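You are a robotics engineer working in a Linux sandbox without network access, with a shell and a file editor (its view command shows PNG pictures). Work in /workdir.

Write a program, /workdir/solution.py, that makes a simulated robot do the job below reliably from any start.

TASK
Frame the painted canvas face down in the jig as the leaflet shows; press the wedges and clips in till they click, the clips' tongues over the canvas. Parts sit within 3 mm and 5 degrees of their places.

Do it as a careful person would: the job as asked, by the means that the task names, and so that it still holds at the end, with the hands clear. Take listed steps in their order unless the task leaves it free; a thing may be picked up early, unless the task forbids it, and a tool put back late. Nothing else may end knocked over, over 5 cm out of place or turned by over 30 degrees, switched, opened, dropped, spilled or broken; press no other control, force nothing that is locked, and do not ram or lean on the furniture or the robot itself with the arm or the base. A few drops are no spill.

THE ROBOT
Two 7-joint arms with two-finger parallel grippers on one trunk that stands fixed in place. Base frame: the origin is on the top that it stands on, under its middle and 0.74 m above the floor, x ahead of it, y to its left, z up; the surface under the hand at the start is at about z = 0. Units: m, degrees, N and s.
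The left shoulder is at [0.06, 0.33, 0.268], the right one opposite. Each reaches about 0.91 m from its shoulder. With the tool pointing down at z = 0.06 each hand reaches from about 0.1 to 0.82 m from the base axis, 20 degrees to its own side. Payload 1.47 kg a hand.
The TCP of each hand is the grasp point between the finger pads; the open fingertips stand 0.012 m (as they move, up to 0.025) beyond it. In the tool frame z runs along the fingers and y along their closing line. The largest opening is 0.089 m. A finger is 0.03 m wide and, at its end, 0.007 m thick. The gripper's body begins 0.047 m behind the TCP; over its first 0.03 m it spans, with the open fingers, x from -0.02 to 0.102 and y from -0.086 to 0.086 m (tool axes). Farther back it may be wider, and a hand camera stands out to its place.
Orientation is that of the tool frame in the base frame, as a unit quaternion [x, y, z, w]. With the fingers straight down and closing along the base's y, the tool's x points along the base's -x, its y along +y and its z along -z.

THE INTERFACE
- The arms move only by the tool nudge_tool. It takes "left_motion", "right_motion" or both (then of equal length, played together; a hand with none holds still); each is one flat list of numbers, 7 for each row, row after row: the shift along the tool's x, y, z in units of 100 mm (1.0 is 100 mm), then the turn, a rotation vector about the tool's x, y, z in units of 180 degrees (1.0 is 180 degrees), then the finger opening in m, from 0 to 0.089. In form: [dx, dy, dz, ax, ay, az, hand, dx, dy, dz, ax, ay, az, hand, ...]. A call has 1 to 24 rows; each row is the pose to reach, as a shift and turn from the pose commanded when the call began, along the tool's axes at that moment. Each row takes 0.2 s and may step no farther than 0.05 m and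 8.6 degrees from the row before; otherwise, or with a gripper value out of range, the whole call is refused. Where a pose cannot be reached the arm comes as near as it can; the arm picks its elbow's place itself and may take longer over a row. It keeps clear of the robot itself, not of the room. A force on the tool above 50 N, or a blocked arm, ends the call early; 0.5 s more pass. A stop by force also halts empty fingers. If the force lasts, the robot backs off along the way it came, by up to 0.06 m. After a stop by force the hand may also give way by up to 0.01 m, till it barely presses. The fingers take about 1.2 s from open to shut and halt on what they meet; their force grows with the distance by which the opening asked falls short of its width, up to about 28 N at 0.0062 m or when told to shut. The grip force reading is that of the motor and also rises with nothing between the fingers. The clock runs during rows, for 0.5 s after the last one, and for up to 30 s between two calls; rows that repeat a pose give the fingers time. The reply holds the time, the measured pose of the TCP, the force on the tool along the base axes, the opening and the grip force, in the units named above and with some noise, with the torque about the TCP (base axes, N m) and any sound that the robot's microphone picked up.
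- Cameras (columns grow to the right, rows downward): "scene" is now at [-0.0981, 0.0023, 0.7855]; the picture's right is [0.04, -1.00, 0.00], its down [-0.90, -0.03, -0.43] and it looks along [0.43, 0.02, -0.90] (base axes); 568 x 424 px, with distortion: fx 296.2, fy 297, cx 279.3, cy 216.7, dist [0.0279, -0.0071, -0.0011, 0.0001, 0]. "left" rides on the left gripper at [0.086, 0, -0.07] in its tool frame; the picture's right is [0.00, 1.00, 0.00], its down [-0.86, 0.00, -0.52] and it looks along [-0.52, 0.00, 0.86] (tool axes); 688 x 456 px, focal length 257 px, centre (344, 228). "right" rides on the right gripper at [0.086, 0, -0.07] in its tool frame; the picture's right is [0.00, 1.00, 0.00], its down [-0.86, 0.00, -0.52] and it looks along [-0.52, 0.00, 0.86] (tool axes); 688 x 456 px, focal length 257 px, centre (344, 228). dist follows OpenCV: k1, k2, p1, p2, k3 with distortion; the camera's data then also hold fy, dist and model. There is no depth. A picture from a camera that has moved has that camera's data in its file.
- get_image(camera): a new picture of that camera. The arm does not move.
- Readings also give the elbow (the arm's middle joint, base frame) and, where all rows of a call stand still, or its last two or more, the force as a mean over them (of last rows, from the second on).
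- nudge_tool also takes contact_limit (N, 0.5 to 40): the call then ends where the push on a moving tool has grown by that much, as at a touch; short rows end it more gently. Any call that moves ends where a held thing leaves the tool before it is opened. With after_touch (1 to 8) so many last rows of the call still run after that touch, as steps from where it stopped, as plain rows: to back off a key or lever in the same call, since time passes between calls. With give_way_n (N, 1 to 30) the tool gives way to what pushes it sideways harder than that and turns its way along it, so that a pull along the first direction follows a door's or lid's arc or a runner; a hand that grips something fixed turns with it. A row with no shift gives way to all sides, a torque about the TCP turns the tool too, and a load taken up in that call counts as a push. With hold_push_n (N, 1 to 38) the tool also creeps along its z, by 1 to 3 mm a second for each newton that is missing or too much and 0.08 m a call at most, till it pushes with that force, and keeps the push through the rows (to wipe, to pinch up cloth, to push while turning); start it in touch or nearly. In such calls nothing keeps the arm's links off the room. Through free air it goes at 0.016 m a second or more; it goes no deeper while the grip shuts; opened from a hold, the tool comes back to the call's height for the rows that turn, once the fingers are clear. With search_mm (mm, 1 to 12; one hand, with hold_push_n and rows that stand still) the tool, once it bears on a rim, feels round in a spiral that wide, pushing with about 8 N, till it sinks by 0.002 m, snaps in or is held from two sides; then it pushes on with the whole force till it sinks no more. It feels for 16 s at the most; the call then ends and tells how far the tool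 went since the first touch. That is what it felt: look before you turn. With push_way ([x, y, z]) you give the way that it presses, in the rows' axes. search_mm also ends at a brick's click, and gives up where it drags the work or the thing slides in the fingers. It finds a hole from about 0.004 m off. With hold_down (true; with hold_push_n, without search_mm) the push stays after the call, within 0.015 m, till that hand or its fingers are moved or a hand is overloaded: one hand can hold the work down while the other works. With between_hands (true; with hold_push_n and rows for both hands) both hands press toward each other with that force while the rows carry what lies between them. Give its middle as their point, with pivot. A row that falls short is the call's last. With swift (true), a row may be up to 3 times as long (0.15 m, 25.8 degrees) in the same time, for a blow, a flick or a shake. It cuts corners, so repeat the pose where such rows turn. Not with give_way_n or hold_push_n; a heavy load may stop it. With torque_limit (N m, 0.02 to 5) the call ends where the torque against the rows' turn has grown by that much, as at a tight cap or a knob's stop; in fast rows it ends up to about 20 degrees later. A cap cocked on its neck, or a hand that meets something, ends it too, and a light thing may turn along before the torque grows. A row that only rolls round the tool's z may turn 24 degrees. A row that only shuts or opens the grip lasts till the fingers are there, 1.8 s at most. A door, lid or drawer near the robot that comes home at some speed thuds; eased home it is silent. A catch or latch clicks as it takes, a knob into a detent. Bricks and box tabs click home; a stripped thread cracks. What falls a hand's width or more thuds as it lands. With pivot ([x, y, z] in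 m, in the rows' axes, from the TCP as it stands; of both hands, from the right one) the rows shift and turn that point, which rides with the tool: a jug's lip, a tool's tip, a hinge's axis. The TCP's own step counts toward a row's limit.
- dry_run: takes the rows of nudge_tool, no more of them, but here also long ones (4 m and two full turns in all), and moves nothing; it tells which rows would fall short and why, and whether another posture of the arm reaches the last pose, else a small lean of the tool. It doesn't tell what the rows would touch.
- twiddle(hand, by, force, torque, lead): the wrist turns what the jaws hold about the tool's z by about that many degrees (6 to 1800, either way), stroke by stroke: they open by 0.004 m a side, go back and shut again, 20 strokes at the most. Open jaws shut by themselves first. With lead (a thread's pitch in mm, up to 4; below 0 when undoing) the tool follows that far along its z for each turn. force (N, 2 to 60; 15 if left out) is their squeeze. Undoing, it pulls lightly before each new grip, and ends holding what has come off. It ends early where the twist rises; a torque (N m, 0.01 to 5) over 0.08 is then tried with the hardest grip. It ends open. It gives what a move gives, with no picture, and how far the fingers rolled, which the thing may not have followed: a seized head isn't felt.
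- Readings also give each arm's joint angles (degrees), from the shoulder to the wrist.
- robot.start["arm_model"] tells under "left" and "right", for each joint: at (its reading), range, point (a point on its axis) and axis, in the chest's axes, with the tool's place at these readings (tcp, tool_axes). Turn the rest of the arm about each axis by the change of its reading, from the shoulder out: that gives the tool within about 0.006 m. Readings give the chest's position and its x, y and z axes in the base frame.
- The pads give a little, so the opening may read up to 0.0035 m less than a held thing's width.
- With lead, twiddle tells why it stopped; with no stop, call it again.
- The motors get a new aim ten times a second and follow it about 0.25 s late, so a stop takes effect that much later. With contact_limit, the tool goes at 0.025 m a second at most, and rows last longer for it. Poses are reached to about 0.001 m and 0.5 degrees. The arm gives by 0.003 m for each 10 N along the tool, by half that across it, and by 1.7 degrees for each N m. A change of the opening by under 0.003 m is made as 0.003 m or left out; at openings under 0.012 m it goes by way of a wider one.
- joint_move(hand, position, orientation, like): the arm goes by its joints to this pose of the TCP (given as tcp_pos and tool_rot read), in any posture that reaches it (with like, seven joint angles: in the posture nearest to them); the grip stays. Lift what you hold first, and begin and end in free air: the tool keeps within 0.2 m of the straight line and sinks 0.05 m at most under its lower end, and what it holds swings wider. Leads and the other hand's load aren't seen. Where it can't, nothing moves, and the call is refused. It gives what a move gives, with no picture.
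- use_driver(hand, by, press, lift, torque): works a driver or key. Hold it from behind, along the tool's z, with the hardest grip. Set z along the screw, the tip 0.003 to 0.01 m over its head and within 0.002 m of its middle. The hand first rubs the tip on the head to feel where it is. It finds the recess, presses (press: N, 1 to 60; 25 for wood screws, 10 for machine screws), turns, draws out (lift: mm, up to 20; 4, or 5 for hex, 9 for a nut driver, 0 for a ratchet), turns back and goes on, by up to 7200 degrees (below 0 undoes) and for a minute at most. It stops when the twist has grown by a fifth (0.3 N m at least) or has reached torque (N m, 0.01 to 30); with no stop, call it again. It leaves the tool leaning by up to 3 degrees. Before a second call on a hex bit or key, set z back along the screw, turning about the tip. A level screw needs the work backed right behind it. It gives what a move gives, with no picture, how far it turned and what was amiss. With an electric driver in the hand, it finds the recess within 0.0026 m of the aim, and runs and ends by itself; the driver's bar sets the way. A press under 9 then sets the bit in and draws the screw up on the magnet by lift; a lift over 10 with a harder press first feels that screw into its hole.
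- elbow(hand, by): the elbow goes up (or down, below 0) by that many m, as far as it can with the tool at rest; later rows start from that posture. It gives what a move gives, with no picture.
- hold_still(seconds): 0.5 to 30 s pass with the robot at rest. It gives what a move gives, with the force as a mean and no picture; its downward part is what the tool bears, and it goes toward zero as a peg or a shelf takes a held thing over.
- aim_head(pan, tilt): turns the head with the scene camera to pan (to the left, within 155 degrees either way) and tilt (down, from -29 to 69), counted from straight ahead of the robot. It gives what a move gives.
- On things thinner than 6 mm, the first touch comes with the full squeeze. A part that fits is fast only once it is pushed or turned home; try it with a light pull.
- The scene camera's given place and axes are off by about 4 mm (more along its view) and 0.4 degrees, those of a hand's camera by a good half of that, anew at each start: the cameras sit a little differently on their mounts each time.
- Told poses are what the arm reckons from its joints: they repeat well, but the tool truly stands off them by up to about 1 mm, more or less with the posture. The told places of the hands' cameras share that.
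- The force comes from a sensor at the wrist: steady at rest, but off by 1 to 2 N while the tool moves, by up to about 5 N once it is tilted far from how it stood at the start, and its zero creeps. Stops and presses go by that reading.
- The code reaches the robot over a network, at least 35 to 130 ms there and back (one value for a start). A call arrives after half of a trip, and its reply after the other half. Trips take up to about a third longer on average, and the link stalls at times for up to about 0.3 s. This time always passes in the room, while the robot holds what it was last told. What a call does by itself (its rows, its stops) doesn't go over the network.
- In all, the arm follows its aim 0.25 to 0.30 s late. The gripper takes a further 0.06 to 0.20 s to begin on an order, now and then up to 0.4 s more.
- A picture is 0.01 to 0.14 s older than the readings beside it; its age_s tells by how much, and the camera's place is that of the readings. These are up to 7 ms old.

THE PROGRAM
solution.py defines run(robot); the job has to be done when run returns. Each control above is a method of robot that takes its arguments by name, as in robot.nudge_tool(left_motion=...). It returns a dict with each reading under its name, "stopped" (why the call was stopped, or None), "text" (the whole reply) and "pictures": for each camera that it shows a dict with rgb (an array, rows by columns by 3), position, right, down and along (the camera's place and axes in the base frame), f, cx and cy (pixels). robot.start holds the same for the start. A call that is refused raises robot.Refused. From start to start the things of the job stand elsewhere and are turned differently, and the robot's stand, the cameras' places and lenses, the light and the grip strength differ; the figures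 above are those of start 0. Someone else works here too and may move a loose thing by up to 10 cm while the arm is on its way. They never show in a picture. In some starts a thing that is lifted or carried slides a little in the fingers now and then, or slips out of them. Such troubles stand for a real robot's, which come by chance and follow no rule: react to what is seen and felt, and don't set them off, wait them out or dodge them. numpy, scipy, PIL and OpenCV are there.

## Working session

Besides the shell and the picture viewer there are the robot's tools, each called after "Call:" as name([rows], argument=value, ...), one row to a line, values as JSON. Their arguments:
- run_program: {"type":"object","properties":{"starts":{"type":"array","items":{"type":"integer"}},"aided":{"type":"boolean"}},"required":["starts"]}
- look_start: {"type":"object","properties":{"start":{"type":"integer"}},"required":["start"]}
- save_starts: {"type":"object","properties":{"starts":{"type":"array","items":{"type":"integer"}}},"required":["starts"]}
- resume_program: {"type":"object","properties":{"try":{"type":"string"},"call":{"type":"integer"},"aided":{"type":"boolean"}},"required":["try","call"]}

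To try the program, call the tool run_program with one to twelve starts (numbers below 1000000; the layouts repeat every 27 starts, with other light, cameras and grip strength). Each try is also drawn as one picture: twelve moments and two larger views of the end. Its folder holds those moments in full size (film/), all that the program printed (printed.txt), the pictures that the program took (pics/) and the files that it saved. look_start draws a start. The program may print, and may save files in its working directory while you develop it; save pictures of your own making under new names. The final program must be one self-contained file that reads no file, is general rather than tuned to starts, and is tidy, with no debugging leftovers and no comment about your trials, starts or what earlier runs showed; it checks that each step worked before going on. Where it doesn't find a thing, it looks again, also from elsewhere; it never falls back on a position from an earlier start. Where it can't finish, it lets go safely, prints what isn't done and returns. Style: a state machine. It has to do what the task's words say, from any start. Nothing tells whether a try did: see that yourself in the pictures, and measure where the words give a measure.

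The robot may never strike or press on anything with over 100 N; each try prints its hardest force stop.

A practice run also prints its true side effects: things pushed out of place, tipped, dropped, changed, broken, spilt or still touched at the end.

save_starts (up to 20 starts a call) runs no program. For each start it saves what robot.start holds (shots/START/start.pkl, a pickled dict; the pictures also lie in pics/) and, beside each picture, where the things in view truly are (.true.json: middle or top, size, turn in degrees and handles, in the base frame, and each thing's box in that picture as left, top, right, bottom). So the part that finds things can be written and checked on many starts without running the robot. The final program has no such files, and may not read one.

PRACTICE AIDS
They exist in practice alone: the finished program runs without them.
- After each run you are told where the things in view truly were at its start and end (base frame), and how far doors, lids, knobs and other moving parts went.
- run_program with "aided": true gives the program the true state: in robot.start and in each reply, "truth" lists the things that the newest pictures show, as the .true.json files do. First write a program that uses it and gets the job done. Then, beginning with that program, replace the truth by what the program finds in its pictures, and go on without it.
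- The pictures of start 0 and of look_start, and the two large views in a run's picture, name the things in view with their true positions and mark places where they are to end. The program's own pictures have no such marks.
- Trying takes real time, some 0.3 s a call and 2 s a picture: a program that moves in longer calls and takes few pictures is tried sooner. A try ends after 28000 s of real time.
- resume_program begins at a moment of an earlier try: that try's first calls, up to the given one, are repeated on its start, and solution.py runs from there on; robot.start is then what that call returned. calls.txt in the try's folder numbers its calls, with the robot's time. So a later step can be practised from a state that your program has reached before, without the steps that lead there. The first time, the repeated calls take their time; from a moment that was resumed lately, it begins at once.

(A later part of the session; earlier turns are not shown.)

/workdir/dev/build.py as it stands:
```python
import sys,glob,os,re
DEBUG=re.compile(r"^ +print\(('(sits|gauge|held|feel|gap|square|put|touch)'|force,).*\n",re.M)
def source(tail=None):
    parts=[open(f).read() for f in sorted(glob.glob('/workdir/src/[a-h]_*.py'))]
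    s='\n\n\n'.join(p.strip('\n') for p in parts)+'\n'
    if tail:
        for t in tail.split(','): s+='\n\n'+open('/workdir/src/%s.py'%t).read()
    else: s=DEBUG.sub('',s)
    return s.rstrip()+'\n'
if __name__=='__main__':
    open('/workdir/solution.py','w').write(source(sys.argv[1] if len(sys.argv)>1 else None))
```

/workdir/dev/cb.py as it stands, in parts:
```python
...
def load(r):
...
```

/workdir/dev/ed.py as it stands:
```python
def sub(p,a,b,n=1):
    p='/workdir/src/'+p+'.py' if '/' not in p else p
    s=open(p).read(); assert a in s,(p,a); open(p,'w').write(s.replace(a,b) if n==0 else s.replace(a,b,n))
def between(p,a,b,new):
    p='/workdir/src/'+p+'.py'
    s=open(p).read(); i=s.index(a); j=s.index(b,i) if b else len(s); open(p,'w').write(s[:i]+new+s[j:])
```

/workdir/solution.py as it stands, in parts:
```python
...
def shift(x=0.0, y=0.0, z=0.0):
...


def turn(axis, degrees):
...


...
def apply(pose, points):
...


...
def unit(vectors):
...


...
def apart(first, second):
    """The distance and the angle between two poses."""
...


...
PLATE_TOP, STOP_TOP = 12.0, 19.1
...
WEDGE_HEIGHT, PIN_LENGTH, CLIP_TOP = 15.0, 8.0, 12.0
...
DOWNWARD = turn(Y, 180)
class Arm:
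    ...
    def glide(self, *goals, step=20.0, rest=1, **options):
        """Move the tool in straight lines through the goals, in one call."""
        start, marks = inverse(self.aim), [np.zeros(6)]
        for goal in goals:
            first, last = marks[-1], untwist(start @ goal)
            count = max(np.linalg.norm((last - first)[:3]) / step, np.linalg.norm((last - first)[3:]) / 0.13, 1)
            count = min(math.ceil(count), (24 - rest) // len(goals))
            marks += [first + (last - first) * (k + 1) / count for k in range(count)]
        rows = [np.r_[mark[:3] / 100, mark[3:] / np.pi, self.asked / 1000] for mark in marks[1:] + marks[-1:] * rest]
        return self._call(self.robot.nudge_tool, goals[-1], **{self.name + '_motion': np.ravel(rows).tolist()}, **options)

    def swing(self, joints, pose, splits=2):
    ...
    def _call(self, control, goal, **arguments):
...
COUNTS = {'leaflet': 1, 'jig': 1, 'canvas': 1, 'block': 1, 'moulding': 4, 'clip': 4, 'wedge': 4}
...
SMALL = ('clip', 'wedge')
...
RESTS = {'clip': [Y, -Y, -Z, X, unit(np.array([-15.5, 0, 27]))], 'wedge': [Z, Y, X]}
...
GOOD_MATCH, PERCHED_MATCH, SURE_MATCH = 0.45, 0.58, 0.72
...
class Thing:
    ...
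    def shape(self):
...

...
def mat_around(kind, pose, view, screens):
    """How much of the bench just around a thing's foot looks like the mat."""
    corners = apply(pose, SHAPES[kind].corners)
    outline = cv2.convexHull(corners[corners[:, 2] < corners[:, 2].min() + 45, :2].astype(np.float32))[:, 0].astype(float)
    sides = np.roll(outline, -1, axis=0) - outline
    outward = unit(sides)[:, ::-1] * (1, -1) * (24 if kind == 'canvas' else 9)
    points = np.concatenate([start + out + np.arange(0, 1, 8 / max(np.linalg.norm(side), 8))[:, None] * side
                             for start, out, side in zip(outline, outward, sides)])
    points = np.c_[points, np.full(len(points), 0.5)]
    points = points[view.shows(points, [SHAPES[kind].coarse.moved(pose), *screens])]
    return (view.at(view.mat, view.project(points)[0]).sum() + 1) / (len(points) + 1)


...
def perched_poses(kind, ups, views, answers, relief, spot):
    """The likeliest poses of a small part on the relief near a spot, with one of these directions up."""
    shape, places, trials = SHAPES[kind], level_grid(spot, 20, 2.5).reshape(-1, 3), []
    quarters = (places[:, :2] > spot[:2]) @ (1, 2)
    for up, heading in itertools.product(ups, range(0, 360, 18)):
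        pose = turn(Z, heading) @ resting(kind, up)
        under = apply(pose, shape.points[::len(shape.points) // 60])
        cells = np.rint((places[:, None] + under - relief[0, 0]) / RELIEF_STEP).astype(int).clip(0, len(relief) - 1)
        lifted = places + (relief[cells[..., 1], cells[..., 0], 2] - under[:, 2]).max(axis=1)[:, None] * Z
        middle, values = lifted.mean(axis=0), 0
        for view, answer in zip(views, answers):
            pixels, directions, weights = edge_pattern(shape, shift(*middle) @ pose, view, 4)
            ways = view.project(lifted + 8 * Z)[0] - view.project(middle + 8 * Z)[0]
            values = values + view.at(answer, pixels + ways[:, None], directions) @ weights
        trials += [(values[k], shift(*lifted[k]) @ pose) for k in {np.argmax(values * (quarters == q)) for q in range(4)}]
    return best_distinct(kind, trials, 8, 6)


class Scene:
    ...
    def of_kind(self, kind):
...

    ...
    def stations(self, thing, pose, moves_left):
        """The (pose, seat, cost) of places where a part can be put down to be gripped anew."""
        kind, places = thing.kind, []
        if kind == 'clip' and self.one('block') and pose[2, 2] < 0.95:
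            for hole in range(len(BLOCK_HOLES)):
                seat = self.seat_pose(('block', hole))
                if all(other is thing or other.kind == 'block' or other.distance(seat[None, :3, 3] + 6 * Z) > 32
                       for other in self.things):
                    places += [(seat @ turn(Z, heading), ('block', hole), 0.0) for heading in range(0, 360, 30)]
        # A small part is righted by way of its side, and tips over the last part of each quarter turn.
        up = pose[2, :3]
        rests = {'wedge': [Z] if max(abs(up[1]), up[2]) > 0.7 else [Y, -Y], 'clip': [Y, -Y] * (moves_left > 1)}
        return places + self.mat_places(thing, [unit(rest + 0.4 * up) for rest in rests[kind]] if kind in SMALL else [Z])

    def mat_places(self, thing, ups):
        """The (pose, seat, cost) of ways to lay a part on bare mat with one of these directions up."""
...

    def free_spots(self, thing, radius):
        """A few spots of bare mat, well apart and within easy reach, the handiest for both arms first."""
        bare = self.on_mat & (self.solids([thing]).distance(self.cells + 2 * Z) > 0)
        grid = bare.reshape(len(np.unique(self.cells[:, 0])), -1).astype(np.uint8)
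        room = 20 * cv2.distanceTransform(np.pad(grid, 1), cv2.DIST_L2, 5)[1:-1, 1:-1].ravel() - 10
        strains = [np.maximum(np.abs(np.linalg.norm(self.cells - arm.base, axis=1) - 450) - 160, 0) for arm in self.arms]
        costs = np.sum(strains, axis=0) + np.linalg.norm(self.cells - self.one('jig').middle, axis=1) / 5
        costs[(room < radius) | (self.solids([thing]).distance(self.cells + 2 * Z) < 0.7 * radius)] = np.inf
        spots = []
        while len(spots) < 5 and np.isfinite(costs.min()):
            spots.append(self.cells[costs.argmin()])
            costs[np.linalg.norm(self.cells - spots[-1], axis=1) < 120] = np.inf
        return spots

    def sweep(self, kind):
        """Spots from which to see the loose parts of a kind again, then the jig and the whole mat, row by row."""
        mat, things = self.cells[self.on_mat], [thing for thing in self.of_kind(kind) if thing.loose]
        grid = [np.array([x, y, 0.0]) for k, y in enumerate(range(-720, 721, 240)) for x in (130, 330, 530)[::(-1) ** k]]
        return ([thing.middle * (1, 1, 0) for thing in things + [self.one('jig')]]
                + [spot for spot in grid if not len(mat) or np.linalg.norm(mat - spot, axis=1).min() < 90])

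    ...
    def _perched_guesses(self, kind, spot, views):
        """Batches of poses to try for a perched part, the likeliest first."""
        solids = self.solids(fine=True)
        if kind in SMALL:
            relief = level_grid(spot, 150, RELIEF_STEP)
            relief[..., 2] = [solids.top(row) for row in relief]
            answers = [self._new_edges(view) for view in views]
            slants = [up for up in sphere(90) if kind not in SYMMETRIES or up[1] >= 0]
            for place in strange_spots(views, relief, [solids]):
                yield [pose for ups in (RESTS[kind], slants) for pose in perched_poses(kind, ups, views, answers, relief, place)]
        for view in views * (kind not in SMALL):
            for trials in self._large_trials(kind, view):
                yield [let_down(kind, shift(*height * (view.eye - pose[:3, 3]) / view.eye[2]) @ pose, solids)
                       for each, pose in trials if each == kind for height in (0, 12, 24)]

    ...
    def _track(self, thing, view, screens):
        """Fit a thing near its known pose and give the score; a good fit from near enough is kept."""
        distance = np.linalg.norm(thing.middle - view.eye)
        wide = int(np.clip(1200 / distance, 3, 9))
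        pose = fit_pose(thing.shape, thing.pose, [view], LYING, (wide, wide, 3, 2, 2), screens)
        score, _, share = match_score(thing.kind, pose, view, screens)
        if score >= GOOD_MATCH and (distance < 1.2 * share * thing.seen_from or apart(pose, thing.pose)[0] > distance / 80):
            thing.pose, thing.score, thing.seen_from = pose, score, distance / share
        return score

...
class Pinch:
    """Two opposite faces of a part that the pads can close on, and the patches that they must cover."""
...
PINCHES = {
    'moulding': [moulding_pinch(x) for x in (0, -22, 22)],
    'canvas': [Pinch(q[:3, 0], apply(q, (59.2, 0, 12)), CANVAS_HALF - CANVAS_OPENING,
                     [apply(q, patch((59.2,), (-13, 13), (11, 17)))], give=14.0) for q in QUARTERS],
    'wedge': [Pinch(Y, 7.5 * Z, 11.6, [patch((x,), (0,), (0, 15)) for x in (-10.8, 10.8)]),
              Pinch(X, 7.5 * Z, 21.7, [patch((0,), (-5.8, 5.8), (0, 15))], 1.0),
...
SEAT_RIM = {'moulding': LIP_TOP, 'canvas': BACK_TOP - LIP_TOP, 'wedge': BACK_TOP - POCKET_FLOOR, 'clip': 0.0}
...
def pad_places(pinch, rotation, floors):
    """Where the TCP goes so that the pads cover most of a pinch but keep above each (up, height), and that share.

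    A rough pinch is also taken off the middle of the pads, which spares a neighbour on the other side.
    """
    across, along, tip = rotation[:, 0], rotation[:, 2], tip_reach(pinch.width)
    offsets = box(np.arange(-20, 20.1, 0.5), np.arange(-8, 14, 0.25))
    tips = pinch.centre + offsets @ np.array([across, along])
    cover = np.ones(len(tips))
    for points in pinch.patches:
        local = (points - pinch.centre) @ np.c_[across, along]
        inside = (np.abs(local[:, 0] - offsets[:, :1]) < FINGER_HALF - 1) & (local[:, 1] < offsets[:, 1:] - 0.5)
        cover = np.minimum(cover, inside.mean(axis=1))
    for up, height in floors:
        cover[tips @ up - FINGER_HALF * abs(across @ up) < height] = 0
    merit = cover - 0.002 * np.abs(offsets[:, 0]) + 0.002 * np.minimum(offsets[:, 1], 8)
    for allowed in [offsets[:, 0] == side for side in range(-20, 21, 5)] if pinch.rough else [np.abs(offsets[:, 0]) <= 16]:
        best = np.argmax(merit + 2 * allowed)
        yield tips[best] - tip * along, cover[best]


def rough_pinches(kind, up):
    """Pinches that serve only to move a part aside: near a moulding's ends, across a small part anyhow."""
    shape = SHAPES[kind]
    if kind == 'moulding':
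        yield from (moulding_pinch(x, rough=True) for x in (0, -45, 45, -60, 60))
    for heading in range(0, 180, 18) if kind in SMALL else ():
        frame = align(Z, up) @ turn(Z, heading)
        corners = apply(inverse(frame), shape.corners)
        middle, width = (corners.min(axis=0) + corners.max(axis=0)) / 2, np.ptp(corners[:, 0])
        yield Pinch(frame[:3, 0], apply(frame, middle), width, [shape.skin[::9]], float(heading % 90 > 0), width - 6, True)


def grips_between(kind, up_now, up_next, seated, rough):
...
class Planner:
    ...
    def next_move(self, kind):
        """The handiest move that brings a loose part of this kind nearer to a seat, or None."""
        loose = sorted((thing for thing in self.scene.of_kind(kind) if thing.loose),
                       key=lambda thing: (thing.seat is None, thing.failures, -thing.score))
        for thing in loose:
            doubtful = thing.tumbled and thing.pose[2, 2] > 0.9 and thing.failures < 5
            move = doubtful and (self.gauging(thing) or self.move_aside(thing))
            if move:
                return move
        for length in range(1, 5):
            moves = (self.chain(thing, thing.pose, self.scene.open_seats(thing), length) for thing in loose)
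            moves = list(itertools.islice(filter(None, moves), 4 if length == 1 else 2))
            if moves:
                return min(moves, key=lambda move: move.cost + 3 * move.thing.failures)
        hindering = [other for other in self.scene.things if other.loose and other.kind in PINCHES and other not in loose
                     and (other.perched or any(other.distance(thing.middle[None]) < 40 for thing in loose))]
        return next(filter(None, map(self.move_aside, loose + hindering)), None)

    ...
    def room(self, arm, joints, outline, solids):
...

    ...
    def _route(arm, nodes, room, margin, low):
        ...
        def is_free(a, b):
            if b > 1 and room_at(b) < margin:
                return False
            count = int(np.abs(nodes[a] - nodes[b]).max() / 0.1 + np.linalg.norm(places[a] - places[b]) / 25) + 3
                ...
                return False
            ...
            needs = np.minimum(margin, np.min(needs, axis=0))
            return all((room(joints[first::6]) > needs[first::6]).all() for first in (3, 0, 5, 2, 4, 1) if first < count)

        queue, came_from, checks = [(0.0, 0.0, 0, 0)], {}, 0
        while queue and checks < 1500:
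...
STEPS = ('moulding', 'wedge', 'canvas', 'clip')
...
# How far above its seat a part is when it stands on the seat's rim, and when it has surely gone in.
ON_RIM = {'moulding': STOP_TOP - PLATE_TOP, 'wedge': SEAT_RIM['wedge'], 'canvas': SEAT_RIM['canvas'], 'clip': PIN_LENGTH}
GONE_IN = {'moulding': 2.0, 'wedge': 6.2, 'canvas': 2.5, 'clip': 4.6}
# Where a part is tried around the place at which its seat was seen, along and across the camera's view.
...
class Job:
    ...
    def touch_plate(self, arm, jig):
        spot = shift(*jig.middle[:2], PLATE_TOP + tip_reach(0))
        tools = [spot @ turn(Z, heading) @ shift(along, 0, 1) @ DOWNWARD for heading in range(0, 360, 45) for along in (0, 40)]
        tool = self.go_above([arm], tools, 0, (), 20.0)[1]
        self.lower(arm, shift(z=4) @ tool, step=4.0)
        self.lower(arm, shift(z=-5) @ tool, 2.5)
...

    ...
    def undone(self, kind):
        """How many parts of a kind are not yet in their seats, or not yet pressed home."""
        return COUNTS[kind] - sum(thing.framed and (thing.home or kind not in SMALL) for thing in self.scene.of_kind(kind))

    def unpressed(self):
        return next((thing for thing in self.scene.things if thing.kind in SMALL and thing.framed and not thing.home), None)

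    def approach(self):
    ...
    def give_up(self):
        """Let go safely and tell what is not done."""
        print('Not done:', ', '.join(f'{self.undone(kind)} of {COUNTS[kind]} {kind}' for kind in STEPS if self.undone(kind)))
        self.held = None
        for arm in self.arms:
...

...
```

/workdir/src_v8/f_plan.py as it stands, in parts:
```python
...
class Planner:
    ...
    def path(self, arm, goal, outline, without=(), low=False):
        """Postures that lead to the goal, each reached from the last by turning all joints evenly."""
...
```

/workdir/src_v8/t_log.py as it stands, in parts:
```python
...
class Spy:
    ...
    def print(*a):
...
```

```bash
cd /workdir/dev; python3 - <<'P'
from ed import *
sub('d_arm',"""        return self._call(self.robot.nudge_tool, goals[-1], **{self.name + '_motion': np.ravel(rows).tolist()}, **options)
""","""        options[self.name + '_motion'] = np.ravel(rows).tolist()
        return self._call(self.robot.nudge_tool, goals[-1], **options)
""")
sub('e_scene',"""    outline = cv2.convexHull(corners[corners[:, 2] < corners[:, 2].min() + 45, :2].astype(np.float32))[:, 0].astype(float)
""","""    foot = corners[corners[:, 2] < corners[:, 2].min() + 45, :2]
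    outline = cv2.convexHull(foot.astype(np.float32))[:, 0].astype(float)
""")
sub('e_scene',"""        trials += [(values[k], shift(*lifted[k]) @ pose) for k in {np.argmax(values * (quarters == q)) for q in range(4)}]
""","""        bests = {np.argmax(values * (quarters == quarter)) for quarter in range(4)}
        trials += [(values[k], shift(*lifted[k]) @ pose) for k in bests]
""")
sub('e_scene',"""        return places + self.mat_places(thing, [unit(rest + 0.4 * up) for rest in rests[kind]] if kind in SMALL else [Z])
""","""        ups = [unit(rest + 0.4 * up) for rest in rests[kind]] if kind in SMALL else [Z]
        return places + self.mat_places(thing, ups)
""")
sub('e_scene',"""        strains = [np.maximum(np.abs(np.linalg.norm(self.cells - arm.base, axis=1) - 450) - 160, 0) for arm in self.arms]
        costs = np.sum(strains, axis=0) + np""","""        reaches = np.array([np.linalg.norm(self.cells - arm.base, axis=1) for arm in self.arms])
        strains = np.maximum(np.abs(reaches - 450) - 160, 0)
        costs = strains.sum(axis=0) + np""")
sub('e_scene',"""        grid = [np.array([x, y, 0.0]) for k, y in enumerate(range(-720, 721, 240)) for x in (130, 330, 530)[::(-1) ** k]]
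""","""        grid = [np.array([x, y, 0.0]) for k, y in enumerate(range(-720, 721, 240))
                for x in (130, 330, 530)[::(-1) ** k]]
""")
sub('e_scene',"""                yield [pose for ups in (RESTS[kind], slants) for pose in perched_poses(kind, ups, views, answers, relief, place)]
""","""                yield [pose for ups in (RESTS[kind], slants)
                       for pose in perched_poses(kind, ups, views, answers, relief, place)]
""")
sub('e_scene',"""        if score >= GOOD_MATCH and (distance < 1.2 * share * thing.seen_from or apart(pose, thing.pose)[0] > distance / 80):
""","""        nearer, moved = distance < 1.2 * share * thing.seen_from, apart(pose, thing.pose)[0] > distance / 80
        if score >= GOOD_MATCH and (nearer or moved):
""")
sub('f_plan',"""    for allowed in [offsets[:, 0] == side for side in range(-20, 21, 5)] if pinch.rough else [np.abs(offsets[:, 0]) <= 16]:
""","""    sideways = offsets[:, 0]
    for allowed in [sideways == side for side in range(-20, 21, 5)] if pinch.rough else [np.abs(sideways) <= 16]:
""")
sub('f_plan',"""        yield Pinch(frame[:3, 0], apply(frame, middle), width, [shape.skin[::9]], float(heading % 90 > 0), width - 6, True)
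""","""        yield Pinch(frame[:3, 0], apply(frame, middle), width, [shape.skin[::9]],
                    cost=float(heading % 90 > 0), give=width - 6, rough=True)
""")
sub('f_plan',"""        hindering = [other for other in self.scene.things if other.loose and other.kind in PINCHES and other not in loose
""","""        hindering = [other for other in self.scene.things
                     if other.loose and other.kind in PINCHES and other not in loose
""")
sub('f_plan',"""            return all((room(joints[first::6]) > needs[first::6]).all() for first in (3, 0, 5, 2, 4, 1) if first < count)
""","""            return all((room(joints[first::6]) > needs[first::6]).all()
                       for first in (3, 0, 5, 2, 4, 1) if first < count)
""")
sub('g_job',"""ON_RIM = {'moulding': STOP_TOP - PLATE_TOP, 'wedge': SEAT_RIM['wedge'], 'canvas': SEAT_RIM['canvas'], 'clip': PIN_LENGTH}
""","""ON_RIM = {**SEAT_RIM, 'moulding': STOP_TOP - PLATE_TOP, 'clip': PIN_LENGTH}
""")
sub('g_job',"""        tools = [spot @ turn(Z, heading) @ shift(along, 0, 1) @ DOWNWARD for heading in range(0, 360, 45) for along in (0, 40)]
""","""        tools = [spot @ turn(Z, heading) @ shift(along, 0, 1) @ DOWNWARD
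                 for heading in range(0, 360, 45) for along in (0, 40)]
""")
sub('g_job',"""        return COUNTS[kind] - sum(thing.framed and (thing.home or kind not in SMALL) for thing in self.scene.of_kind(kind))
""","""        done = [thing for thing in self.scene.of_kind(kind) if thing.framed and (thing.home or kind not in SMALL)]
        return COUNTS[kind] - len(done)
""")
sub('g_job',"""        return next((thing for thing in self.scene.things if thing.kind in SMALL and thing.framed and not thing.home), None)
""","""        \"\"\"A wedge or a clip that is in its seat but not known to be home, or None.\"\"\"
        seated = (thing for thing in self.scene.things if thing.kind in SMALL and thing.framed)
        return next((thing for thing in seated if not thing.home), None)
""")
sub('g_job',"""        print('Not done:', ', '.join(f'{self.undone(kind)} of {COUNTS[kind]} {kind}' for kind in STEPS if self.undone(kind)))
""","""        for kind in filter(self.undone, STEPS):
            print(f'Not done: {kind}, {self.undone(kind)} of {COUNTS[kind]} not in place.')
""")
s=open('build.py').read()
s=s.replace('''force,).*\\n",re.M)''','''force,).*\\n|^ +self.force = .*\\n",re.M)''')
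open('build.py','w').write(s)
P
python3 build.py; cd ..; awk 'length>120{print NR": "$0}' solution.py; python3 dev/lint.py; grep -n "self.force\|d6(" solution.py; sed -n '/    def sits/,/    def lose/p' solution.py; tail -45 solution.py; cp solution.py dev/final_a.py; cd dev; timeout 400 python3 p2.py 3 25 | cut -c1-400
```

```text
once []
attrs never read set()
undefined self top
undefined points top
undefined feet top
undefined enter top
undefined leave top
    def sits(self, thing, view):
        """Whether a part is in its seat, for all that a picture shows."""
        screens, corners = self.screens(thing), thing.shape.corners
        pose = fit_pose(thing.shape, thing.pose, [view], screens=screens)
        seat = nearest_likeness(thing.kind, self.seat_pose(thing.seat), pose)
        score, _, share = match_score(thing.kind, pose, view, screens)
        off = np.linalg.norm((apply(pose, corners) - apply(seat, corners))[:, :2], axis=1).max()
        return share < 0.25 or score > 0.3 and off <= TOLERANCE[thing.kind]

    def lose(self, thing):
        if move:
            move.thing.failures += 1
        if self.held is not None and self.origin:
            (move.target, move.seat), move.place, self.origin = self.origin, move.pick, None
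            return self.carry
        if move and move.thing.seat == IN_HAND:
            self.move = self.held = None
            self.scene.lose(move.thing)
            self.scene.upset |= move.thing.kind == 'wedge' and move.arm.pose[2, 3] > 50
            self.let_go(move.arm, move.grip.width + ELBOW_ROOM)
        for arm in self.arms:
            if arm.pose[2, 3] < 100:
                self.rise(arm, 110 - arm.pose[2, 3])
        if move:
            self.scene.observe(move.arm.look())
        return self.choose

    def let_go(self, arm, opening):
        """Set whatever is between the fingers down where it is, and open them."""
        if arm.asked == 0 and arm.width > 2:
            self.lower(arm, shift(z=tip_reach(arm.width) - arm.pose[2, 3]) @ arm.aim, step=3.0)
        arm.grip(max(opening, arm.width + ELBOW_ROOM))

    def give_up(self):
        """Let go safely and tell what is not done."""
        for kind in filter(self.undone, STEPS):
            print(f'Not done: {kind}, {self.undone(kind)} of {COUNTS[kind]} not in place.')
        self.held = None
        for arm in self.arms:
            with contextlib.suppress(Trouble):
                self.let_go(arm, 0)
                self.rise(arm, max(150 - arm.pose[2, 3], 0))
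        return self.leave

    def leave(self):
        """Take both hands away from the work."""
        for arm in self.arms:
            with contextlib.suppress(Trouble):
                self.travel(arm, arm.home)
        return None


def run(robot):
    job = Job(robot)
    job.run(job.survey)multiprocessing.pool.RemoteTraceback: 
"""
Traceback (most recent call last):
  File "/workdir/dev/p2.py", line 5, in one
    sc=layout(k);pl=Planner(sc);t0=time.time();out='%d %s'%(k,sc.missing() or '')
  File "/workdir/dev/p1.py", line 8, in layout
    b=sc.one('block').pose[:3,3];sc.things.append(Thing('jig',shift(b[0]-45,b[1]-420),1))
      ^^^^^^^^^^^^^^^^^^^^
AttributeError: 'NoneType' object has no attribute 'pose'
"""

The above exception was the direct cause of the following exception:

Traceback (most recent call last):
  File "/workdir/dev/p2.py", line 28, in <module>
    for o in mp.Pool(2).imap(one,map(int,sys.argv[1:])): print(o,flush=True)
             ~~~~~~~~~~~~~~~^^^^^^^^^^^^^^^^^^^^^^^^^^^
AttributeError: 'NoneType' object has no attribute 'pose'
```

Call:
run_program(starts=[101,102,103,104,105,106])

```text
start 101: the program ran to its end; ended at 824 s after 462 calls; force stops 0; side effects: none; picture: runs/055_start101/film.png
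truly, at the start (base frame, m): frame molding middle [0.299, -0.008, 0.009], turned -179.0 degrees; frame molding middle [0.315, 0.058, 0.009], turned 180.0 degrees; frame molding middle [0.366, -0.389, 0.009], turned -158.0 degrees; frame molding middle [0.113, -0.5, 0.009], turned 63.0 degrees; painted canvas middle [0.39, -0.639, 0.013], turned -88.0 degrees; corner wedge middle [0.502, 0.22, 0.008], turned -44.0 degrees; canvas clip middle [0.107, 0.041, 0.008], turned -93.0 degrees; corner wedge middle [0.102, -0.104, 0.008], turned -62.0 degrees; canvas clip middle [0.45, -0.036, 0.008], turned 86.0 degrees; corner wedge middle [0.246, 0.31, 0.008], turned -138.0 degrees; canvas clip middle [0.519, 0.062, 0.008], turned -167.0 degrees; corner wedge middle [0.183, 0.152, 0.008], turned -31.0 degrees; canvas clip middle [0.245, 0.151, 0.008], turned 27.0 degrees; framing leaflet middle [0.602, -0.204, 0.133], turned -89.0 degrees; clip block middle [0.35, 0.22, 0.007], turned -90.0 degrees
truly, at the end (base frame, m): frame molding middle [0.306, -0.112, 0.021], turned -180.0 degrees; frame molding middle [0.394, -0.2, 0.021], turned 90.0 degrees; frame molding middle [0.305, -0.289, 0.021], turned 0.0 degrees; frame molding middle [0.217, -0.2, 0.021], turned -90.0 degrees; painted canvas middle [0.305, -0.2, 0.028], turned -90.0 degrees; corner wedge middle [0.394, -0.111, 0.027], turned -90.0 degrees; canvas clip middle [0.224, -0.2, 0.031], turned -90.0 degrees; corner wedge middle [0.217, -0.112, 0.027], turned -1.0 degrees; canvas clip middle [0.305, -0.282, 0.031], turned 0.0 degrees; corner wedge middle [0.217, -0.289, 0.027], turned -91.0 degrees; canvas clip middle [0.306, -0.118, 0.031], turned -180.0 degrees; corner wedge middle [0.394, -0.289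, 0.027], turned -180.0 degrees; canvas clip middle [0.387, -0.2, 0.031], turned 90.0 degrees; felt pad middle [0.39, -0.639, 0.002], turned -88.0 degrees; blue watercolor pan middle [0.335, 0.808, 0.008], turned -84.0 degrees; brush rest middle [0.415, 0.85, 0.007], turned -90.0 degrees

start 102: the program ran to its end; ended at 864 s after 481 calls; force stops 0; side effects: none; picture: runs/055_start102/film.png
truly, at the start (base frame, m): frame molding middle [0.252, 0.063, 0.009], turned 1.0 degrees; frame molding middle [0.323, 0.172, 0.009], turned 176.0 degrees; frame molding middle [0.346, -0.254, 0.009], turned -3.0 degrees; frame molding middle [0.321, -0.345, 0.009], turned 6.0 degrees; painted canvas middle [0.292, -0.511, 0.013], turned -86.0 degrees; corner wedge middle [0.117, 0.23, 0.008], turned 42.0 degrees; canvas clip middle [0.447, 0.416, 0.008], turned -179.0 degrees; corner wedge middle [0.467, 0.14, 0.008], turned -156.0 degrees; canvas clip middle [0.252, 0.412, 0.008], turned -61.0 degrees; corner wedge middle [0.279, 0.241, 0.008], turned 44.0 degrees; canvas clip middle [0.125, 0.145, 0.008], turned 170.0 degrees; corner wedge middle [0.37, 0.117, 0.008], turned 171.0 degrees; canvas clip middle [0.551, 0.19, 0.008], turned -158.0 degrees; framing leaflet middle [0.591, -0.124, 0.133], turned -96.0 degrees; clip block middle [0.35, 0.32, 0.007], turned -90.0 degrees
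truly, at the end (base frame, m): frame molding middle [0.217, -0.1, 0.021], turned -90.0 degrees; frame molding middle [0.305, -0.012, 0.021], turned 180.0 degrees; frame molding middle [0.305, -0.189, 0.021], turned 0.0 degrees; frame molding middle [0.394, -0.101, 0.021], turned 90.0 degrees; painted canvas middle [0.304, -0.1, 0.028], turned -90.0 degrees; corner wedge middle [0.216, -0.189, 0.027], turned 91.0 degrees; canvas clip middle [0.305, -0.018, 0.031], turned 180.0 degrees; corner wedge middle [0.394, -0.189, 0.027], turned 180.0 degrees; canvas clip middle [0.305, -0.182, 0.031], turned 0.0 degrees; corner wedge middle [0.394, -0.012, 0.027], turned 90.0 degrees; canvas clip middle [0.387, -0.101, 0.031], turned 90.0 degrees; corner wedge middle [0.216, -0.011, 0.027], turned -180.0 degrees; canvas clip middle [0.223, -0.1, 0.031], turned -90.0 degrees; felt pad middle [0.292, -0.511, 0.002], turned -86.0 degrees; clip block middle [0.348, 0.319, 0.007], turned -90.0 degrees
Trouble: the wedge is not in the fingers

start 103: the program ran to its end; ended at 814 s after 451 calls; force stops 0; side effects: none; picture: runs/055_start103/film.png
truly, at the start (base frame, m): frame molding middle [0.28, 0.391, 0.009], turned -175.0 degrees; frame molding middle [0.292, 0.459, 0.009], turned 179.0 degrees; frame molding middle [0.238, -0.013, 0.009], turned -11.0 degrees; frame molding middle [0.468, -0.01, 0.009], turned 87.0 degrees; painted canvas middle [0.317, -0.24, 0.013], turned -102.0 degrees; corner wedge middle [0.481, 0.334, 0.008], turned -5.0 degrees; canvas clip middle [0.25, 0.73, 0.008], turned 99.0 degrees; corner wedge middle [0.145, 0.503, 0.008], turned -98.0 degrees; canvas clip middle [0.25, 0.522, 0.008], turned 166.0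 degrees; corner wedge middle [0.066, 0.618, 0.008], turned 63.0 degrees; canvas clip middle [0.484, 0.454, 0.008], turned 133.0 degrees; corner wedge middle [0.146, 0.449, 0.008], turned 97.0 degrees; canvas clip middle [0.502, 0.641, 0.008], turned 149.0 degrees; framing leaflet middle [0.611, 0.313, 0.133], turned -91.0 degrees; felt pad middle [0.317, -0.24, 0.002], turned -102.0 degrees; clip block middle [0.35, 0.62, 0.007], turned -90.0 degrees
truly, at the end (base frame, m): frame molding middle [0.306, 0.289, 0.021], turned 180.0 degrees; frame molding middle [0.217, 0.201, 0.021], turned -90.0 degrees; frame molding middle [0.305, 0.112, 0.021], turned 0.0 degrees; frame molding middle [0.394, 0.2, 0.021], turned 90.0 degrees; painted canvas middle [0.306, 0.2, 0.028], turned -90.0 degrees; corner wedge middle [0.394, 0.111, 0.027], turned -1.0 degrees; canvas clip middle [0.306, 0.282, 0.031], turned 180.0 degrees; corner wedge middle [0.217, 0.112, 0.027], turned 90.0 degrees; canvas clip middle [0.387, 0.2, 0.031], turned 89.0 degrees; corner wedge middle [0.394, 0.289, 0.027], turned -91.0 degrees; canvas clip middle [0.224, 0.201, 0.031], turned -90.0 degrees; corner wedge middle [0.217, 0.289, 0.027], turned 0.0 degrees; canvas clip middle [0.306, 0.118, 0.031], turned -1.0 degrees; clip block middle [0.35, 0.62, 0.007], turned -90.0 degrees

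start 104: the program ran to its end; ended at 881 s after 476 calls; force stops 0; side effects: none; picture: runs/055_start104/film.png
truly, at the start (base frame, m): frame molding middle [0.318, 0.075, 0.009], turned -172.0 degrees; frame molding middle [0.323, 0.175, 0.009], turned -162.0 degrees; frame molding middle [0.315, -0.279, 0.009], turned -2.0 degrees; frame molding middle [0.336, -0.357, 0.009], turned 9.0 degrees; painted canvas middle [0.434, -0.528, 0.013], turned -125.0 degrees; corner wedge middle [0.163, 0.351, 0.008], turned -144.0 degrees; canvas clip middle [0.507, 0.369, 0.008], turned 162.0 degrees; corner wedge middle [0.51, 0.191, 0.008], turned -71.0 degrees; canvas clip middle [0.616, 0.238, 0.008], turned -115.0 degrees; corner wedge middle [0.463, 0.16, 0.008], turned -58.0 degrees; canvas clip middle [0.459, 0.07, 0.008], turned 133.0 degrees; corner wedge middle [0.252, 0.26, 0.008], turned -23.0 degrees; canvas clip middle [0.096, 0.13, 0.008], turned 33.0 degrees; framing leaflet middle [0.596, -0.094, 0.133], turned -92.0 degrees; clip block middle [0.35, 0.32, 0.007], turned -90.0 degrees
truly, at the end (base frame, m): frame molding middle [0.306, -0.012, 0.021], turned 180.0 degrees; frame molding middle [0.217, -0.1, 0.021], turned -90.0 degrees; frame molding middle [0.306, -0.189, 0.021], turned 0.0 degrees; frame molding middle [0.394, -0.101, 0.021], turned 90.0 degrees; painted canvas middle [0.305, -0.1, 0.028], turned -90.0 degrees; corner wedge middle [0.217, -0.189, 0.027], turned -90.0 degrees; canvas clip middle [0.306, -0.018, 0.031], turned -180.0 degrees; corner wedge middle [0.395, -0.189, 0.027], turned -180.0 degrees; canvas clip middle [0.224, -0.1, 0.031], turned -90.0 degrees; corner wedge middle [0.394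, -0.012, 0.027], turned -90.0 degrees; canvas clip middle [0.387, -0.101, 0.031], turned 90.0 degrees; corner wedge middle [0.217, -0.011, 0.027], turned 0.0 degrees; canvas clip middle [0.306, -0.182, 0.031], turned 1.0 degrees; felt pad middle [0.434, -0.528, 0.002], turned -125.0 degrees; clip block middle [0.349, 0.32, 0.007], turned -90.0 degrees
Trouble: the moulding is not in the fingers

start 105: the program ran to its end; ended at 951 s after 537 calls; force stops 1, the hardest at 56 N; side effects: none; picture: runs/055_start105/film.png
truly, at the start (base frame, m): frame molding middle [0.315, 0.035, 0.009], turned 180.0 degrees; frame molding middle [0.292, 0.113, 0.009], turned -174.0 degrees; frame molding middle [0.227, -0.343, 0.009], turned 173.0 degrees; frame molding middle [0.328, -0.433, 0.009], turned 10.0 degrees; painted canvas middle [0.277, -0.603, 0.013], turned -83.0 degrees; corner wedge middle [0.067, 0.088, 0.008], turned 17.0 degrees; canvas clip middle [0.356, 0.337, 0.008], turned 24.0 degrees; canvas clip middle [0.593, 0.172, 0.008], turned 162.0 degrees; corner wedge middle [0.475, 0.166, 0.008], turned 135.0 degrees; canvas clip middle [0.38, 0.206, 0.008], turned -167.0 degrees; corner wedge middle [0.436, 0.398, 0.008], turned 24.0 degrees; canvas clip middle [0.061, 0.162, 0.008], turned -169.0 degrees; framing leaflet middle [0.559, -0.1, 0.133], turned -83.0 degrees; clip block middle [0.35, 0.27, 0.007], turned -90.0 degrees
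truly, at the end (base frame, m): frame molding middle [0.306, -0.062, 0.021], turned -180.0 degrees; frame molding middle [0.394, -0.15, 0.021], turned 90.0 degrees; frame molding middle [0.217, -0.151, 0.021], turned -90.0 degrees; frame molding middle [0.306, -0.239, 0.021], turned 0.0 degrees; painted canvas middle [0.305, -0.15, 0.028], turned -90.0 degrees; corner wedge middle [0.217, -0.24, 0.027], turned 90.0 degrees; canvas clip middle [0.306, -0.068, 0.031], turned -179.0 degrees; corner wedge middle [0.395, -0.239, 0.027], turned 0.0 degrees; canvas clip middle [0.306, -0.232, 0.031], turned 0.0 degrees; canvas clip middle [0.387, -0.15, 0.031], turned 90.0 degrees; corner wedge middle [0.394, -0.061, 0.027], turned -90.0 degrees; canvas clip middle [0.224, -0.151, 0.031], turned -90.0 degrees; felt pad middle [0.278, -0.603, 0.002], turned -83.0 degrees; brush rest middle [0.415, 0.9, 0.007], turned -90.0 degrees
Trouble: the moulding is not in the fingers
Trouble: the moulding is not in the fingers
Trouble: the left arm did not get through: stopped (left hand): the force on the tool passed its limit at 56 N (the readings are from after the stop); the commanded pose is now the measured one
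Trouble: the left arm did not get through: stopped (left hand): the arm was blocked (hand on something outside); the commanded pose is now the measured one

start 106: the program ran to its end; ended at 837 s after 478 calls; force stops 0; side effects: none; picture: runs/055_start106/film.png
truly, at the start (base frame, m): frame molding middle [0.237, 0.111, 0.009], turned 9.0 degrees; frame molding middle [0.339, 0.183, 0.009], turned -1.0 degrees; frame molding middle [0.22, -0.238, 0.009], turned -1.0 degrees; frame molding middle [0.307, -0.322, 0.009], turned 5.0 degrees; painted canvas middle [0.283, -0.497, 0.013], turned -75.0 degrees; corner wedge middle [0.505, 0.353, 0.008], turned -81.0 degrees; canvas clip middle [0.211, 0.253, 0.008], turned 143.0 degrees; corner wedge middle [0.454, 0.418, 0.008], turned -179.0 degrees; corner wedge middle [0.353, 0.255, 0.008], turned 38.0 degrees; corner wedge middle [0.298, 0.475, 0.008], turned -176.0 degrees; canvas clip middle [0.222, 0.314, 0.01], turned -103.0 degrees; framing leaflet middle [0.558, -0.106, 0.133], turned -91.0 degrees; clip block middle [0.314, 0.345, 0.007], turned -99.0 degrees
truly, at the end (base frame, m): frame molding middle [0.344, -0.051, 0.021], turned 90.0 degrees; frame molding middle [0.255, -0.139, 0.021], turned 0.0 degrees; frame molding middle [0.256, 0.037, 0.021], turned -180.0 degrees; frame molding middle [0.167, -0.051, 0.021], turned -90.0 degrees; painted canvas middle [0.255, -0.051, 0.028], turned 0.0 degrees; corner wedge middle [0.344, 0.038, 0.027], turned -90.0 degrees; canvas clip middle [0.256, 0.031, 0.031], turned 180.0 degrees; corner wedge middle [0.167, 0.038, 0.027], turned -180.0 degrees; canvas clip middle [0.255, -0.132, 0.031], turned 0.0 degrees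; corner wedge middle [0.344, -0.139, 0.027], turned 0.0 degrees; canvas clip middle [0.337, -0.051, 0.031], turned 90.0 degrees; corner wedge middle [0.167, -0.14, 0.027], turned -90.0 degrees; canvas clip middle [0.174, -0.051, 0.031], turned -90.0 degrees; felt pad middle [0.283, -0.497, 0.002], turned -75.0 degrees; clip block middle [0.312, 0.345, 0.007], turned -99.0 degrees
Trouble: the fingers met something above the clip
```

View /workdir/runs/055_start105/film.png

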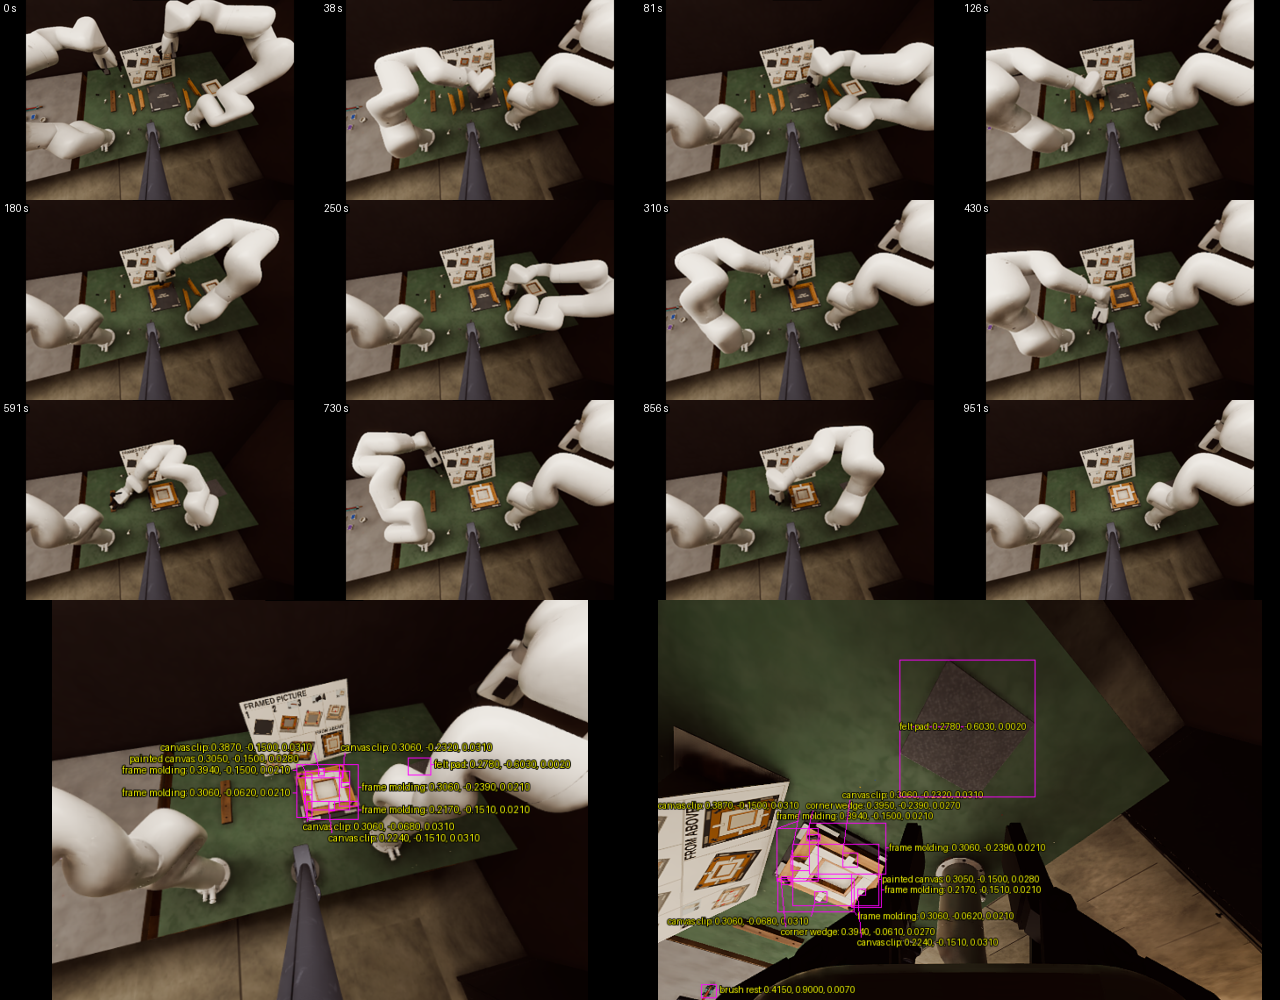

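```bash
cd /workdir/runs/055_start105; ls; ls pics | wc -l; ls pics | tail -6; cat printed.txt; grep -v "nudge_tool$\|joint_move$\|get_image$" calls.txt | head; ls film
```

```text
calls.txt
film
film.png
pics
printed.txt
solution.py
190
573_left.json
573_left.png
581_left.json
581_left.png
588_left.json
588_left.png
Trouble: the moulding is not in the fingers
Trouble: the moulding is not in the fingers
Trouble: the left arm did not get through: stopped (left hand): the force on the tool passed its limit at 56 N (the readings are from after the stop); the commanded pose is now the measured one
Trouble: the left arm did not get through: stopped (left hand): the arm was blocked (hand on something outside); the commanded pose is now the measured one
00_0s.png
01_38s.png
02_81s.png
03_126s.png
04_180s.png
05_250s.png
06_310s.png
07_430s.png
08_591s.png
09_730s.png
10_856s.png
11_951s.png
```

View /workdir/runs/055_start105/pics/588_left.png

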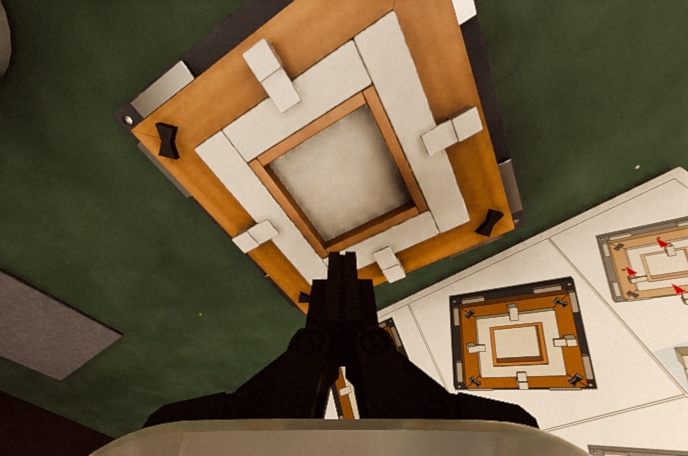

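```bash
cd /workdir/runs/055_start105; python3 - <<'P'
import json,glob,os
fs=sorted(glob.glob('pics/*.json'),key=lambda f:int(os.path.basename(f).split('_')[0]))
print(json.load(open(fs[-1])))
for f in fs:
    d=json.load(open(f)); n=int(os.path.basename(f).split('_')[0])
    if 55<n<230: print(os.path.basename(f)[:-5],[round(1000*x) for x in d['position']],end=' | ')
P
```

```text
{'position': [0.2405, -0.1124, 0.2161], 'right': [0.4967, 0.8679, -0.0008], 'down': [0.7438, -0.4252, 0.5158], 'along': [0.4473, -0.2567, -0.8567], 'f': 257.1, 'cx': 344.0, 'cy': 228.0, 'age_s': 0.039}
057_right [344, -287, 226] | 059_right [432, -149, 148] | 062_right [168, -70, 246] | 070_left [402, 38, 153] | 073_left [401, 38, 105] | 079_left [400, 38, 182] | 083_left [399, 37, 153] | 086_left [399, 36, 105] | 091_left [390, -59, 165] | 100_left [390, -58, 166] | 108_right [376, 124, 151] | 110_right [369, 113, 217] | 113_right [318, 155, 151] | 117_right [318, 155, 103] | 121_right [396, -235, 163] | 129_right [397, -236, 163] | 133_right [415, -419, 152] | 136_right [413, -420, 103] | 143_right [412, -287, 180] | 146_right [456, -343, 151] | 150_right [457, -343, 104] | 154_right [610, -575, 151] | 160_right [610, -574, 152] | 163_right [578, -542, 151] | 167_right [578, -542, 103] | 171_right [390, -242, 163] | 179_right [391, -241, 166] | 182_right [332, -351, 129] | 185_right [332, -351, 81] | 190_right [213, -43, 141] | 198_right [212, -30, 118] | 203_left [465, 478, 152] | 211_left [454, -121, 174] | 
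```

```bash
cd /workdir/runs/055_start105; python3 - <<'P'
import json,glob,os,numpy as np,cv2
fs=sorted(glob.glob('pics/*.json'),key=lambda f:int(os.path.basename(f).split('_')[0]))
tiles=[]
for f in fs[::-1]:
    d=json.load(open(f))
    if 'scene' in f: continue
    p=np.array([0.217,-0.062,0.034])-d['position'];z=p@d['along'];u=d['cx']+d['f']*(p@d['right'])/z;v=d['cy']+d['f']*(p@d['down'])/z
    if z>0 and 50<u<638 and 50<v<300 and len(tiles)<3:
        im=cv2.imread(f[:-4]+'png');print(f,round(z,2));tiles.append(cv2.resize(im[int(v)-50:int(v)+50,int(u)-50:int(u)+50],None,fx=3,fy=3))
cv2.imwrite('/tmp/c.png',np.hstack(tiles))
P
cd /workdir/dev; python3 build.py t_log,t_x
```

```text
pics/581_left.json 0.18
pics/573_left.json 0.18
pics/542_right.json 0.13
```

View /tmp/c.png

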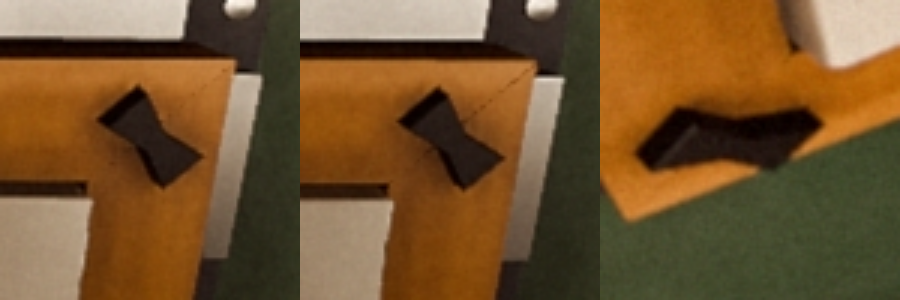

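Call:
run_program(starts=[105], aided=true)

```text
start 105: the program ran to its end; ended at 1055 s after 584 calls; force stops 0; side effects: none; picture: runs/056_start105/film.png
truly, at the start (base frame, m): frame molding middle [0.315, 0.035, 0.009], turned 180.0 degrees; frame molding middle [0.292, 0.113, 0.009], turned -174.0 degrees; frame molding middle [0.227, -0.343, 0.009], turned 173.0 degrees; frame molding middle [0.328, -0.433, 0.009], turned 10.0 degrees; painted canvas middle [0.277, -0.603, 0.013], turned -83.0 degrees; corner wedge middle [0.067, 0.088, 0.008], turned 17.0 degrees; canvas clip middle [0.356, 0.337, 0.008], turned 24.0 degrees; canvas clip middle [0.593, 0.172, 0.008], turned 162.0 degrees; corner wedge middle [0.475, 0.166, 0.008], turned 135.0 degrees; canvas clip middle [0.38, 0.206, 0.008], turned -167.0 degrees; corner wedge middle [0.436, 0.398, 0.008], turned 24.0 degrees; canvas clip middle [0.061, 0.162, 0.008], turned -169.0 degrees; framing leaflet middle [0.559, -0.1, 0.133], turned -83.0 degrees; clip block middle [0.35, 0.27, 0.007], turned -90.0 degrees
truly, at the end (base frame, m): frame molding middle [0.306, -0.062, 0.021], turned -180.0 degrees; frame molding middle [0.394, -0.15, 0.021], turned 90.0 degrees; frame molding middle [0.217, -0.151, 0.021], turned -90.0 degrees; frame molding middle [0.306, -0.239, 0.021], turned 0.0 degrees; painted canvas middle [0.305, -0.15, 0.028], turned -90.0 degrees; corner wedge middle [0.217, -0.24, 0.027], turned 90.0 degrees; canvas clip middle [0.306, -0.068, 0.031], turned -180.0 degrees; corner wedge middle [0.395, -0.239, 0.027], turned -180.0 degrees; canvas clip middle [0.387, -0.15, 0.031], turned 90.0 degrees; canvas clip middle [0.306, -0.232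, 0.031], turned -1.0 degrees; corner wedge middle [0.394, -0.061, 0.027], turned -90.0 degrees; canvas clip middle [0.224, -0.151, 0.031], turned -90.0 degrees; felt pad middle [0.277, -0.603, 0.002], turned -83.0 degrees; brush rest middle [0.415, 0.9, 0.007], turned -90.0 degrees
Trouble: the wedge does not go into its seat
Trouble: the clip is not in the fingers
Trouble: the left arm did not get through: stopped (left hand): the arm was blocked (hand on something outside); the commanded pose is now the measured one
calls 584 looks 90 cpu 96 troubles 3
```

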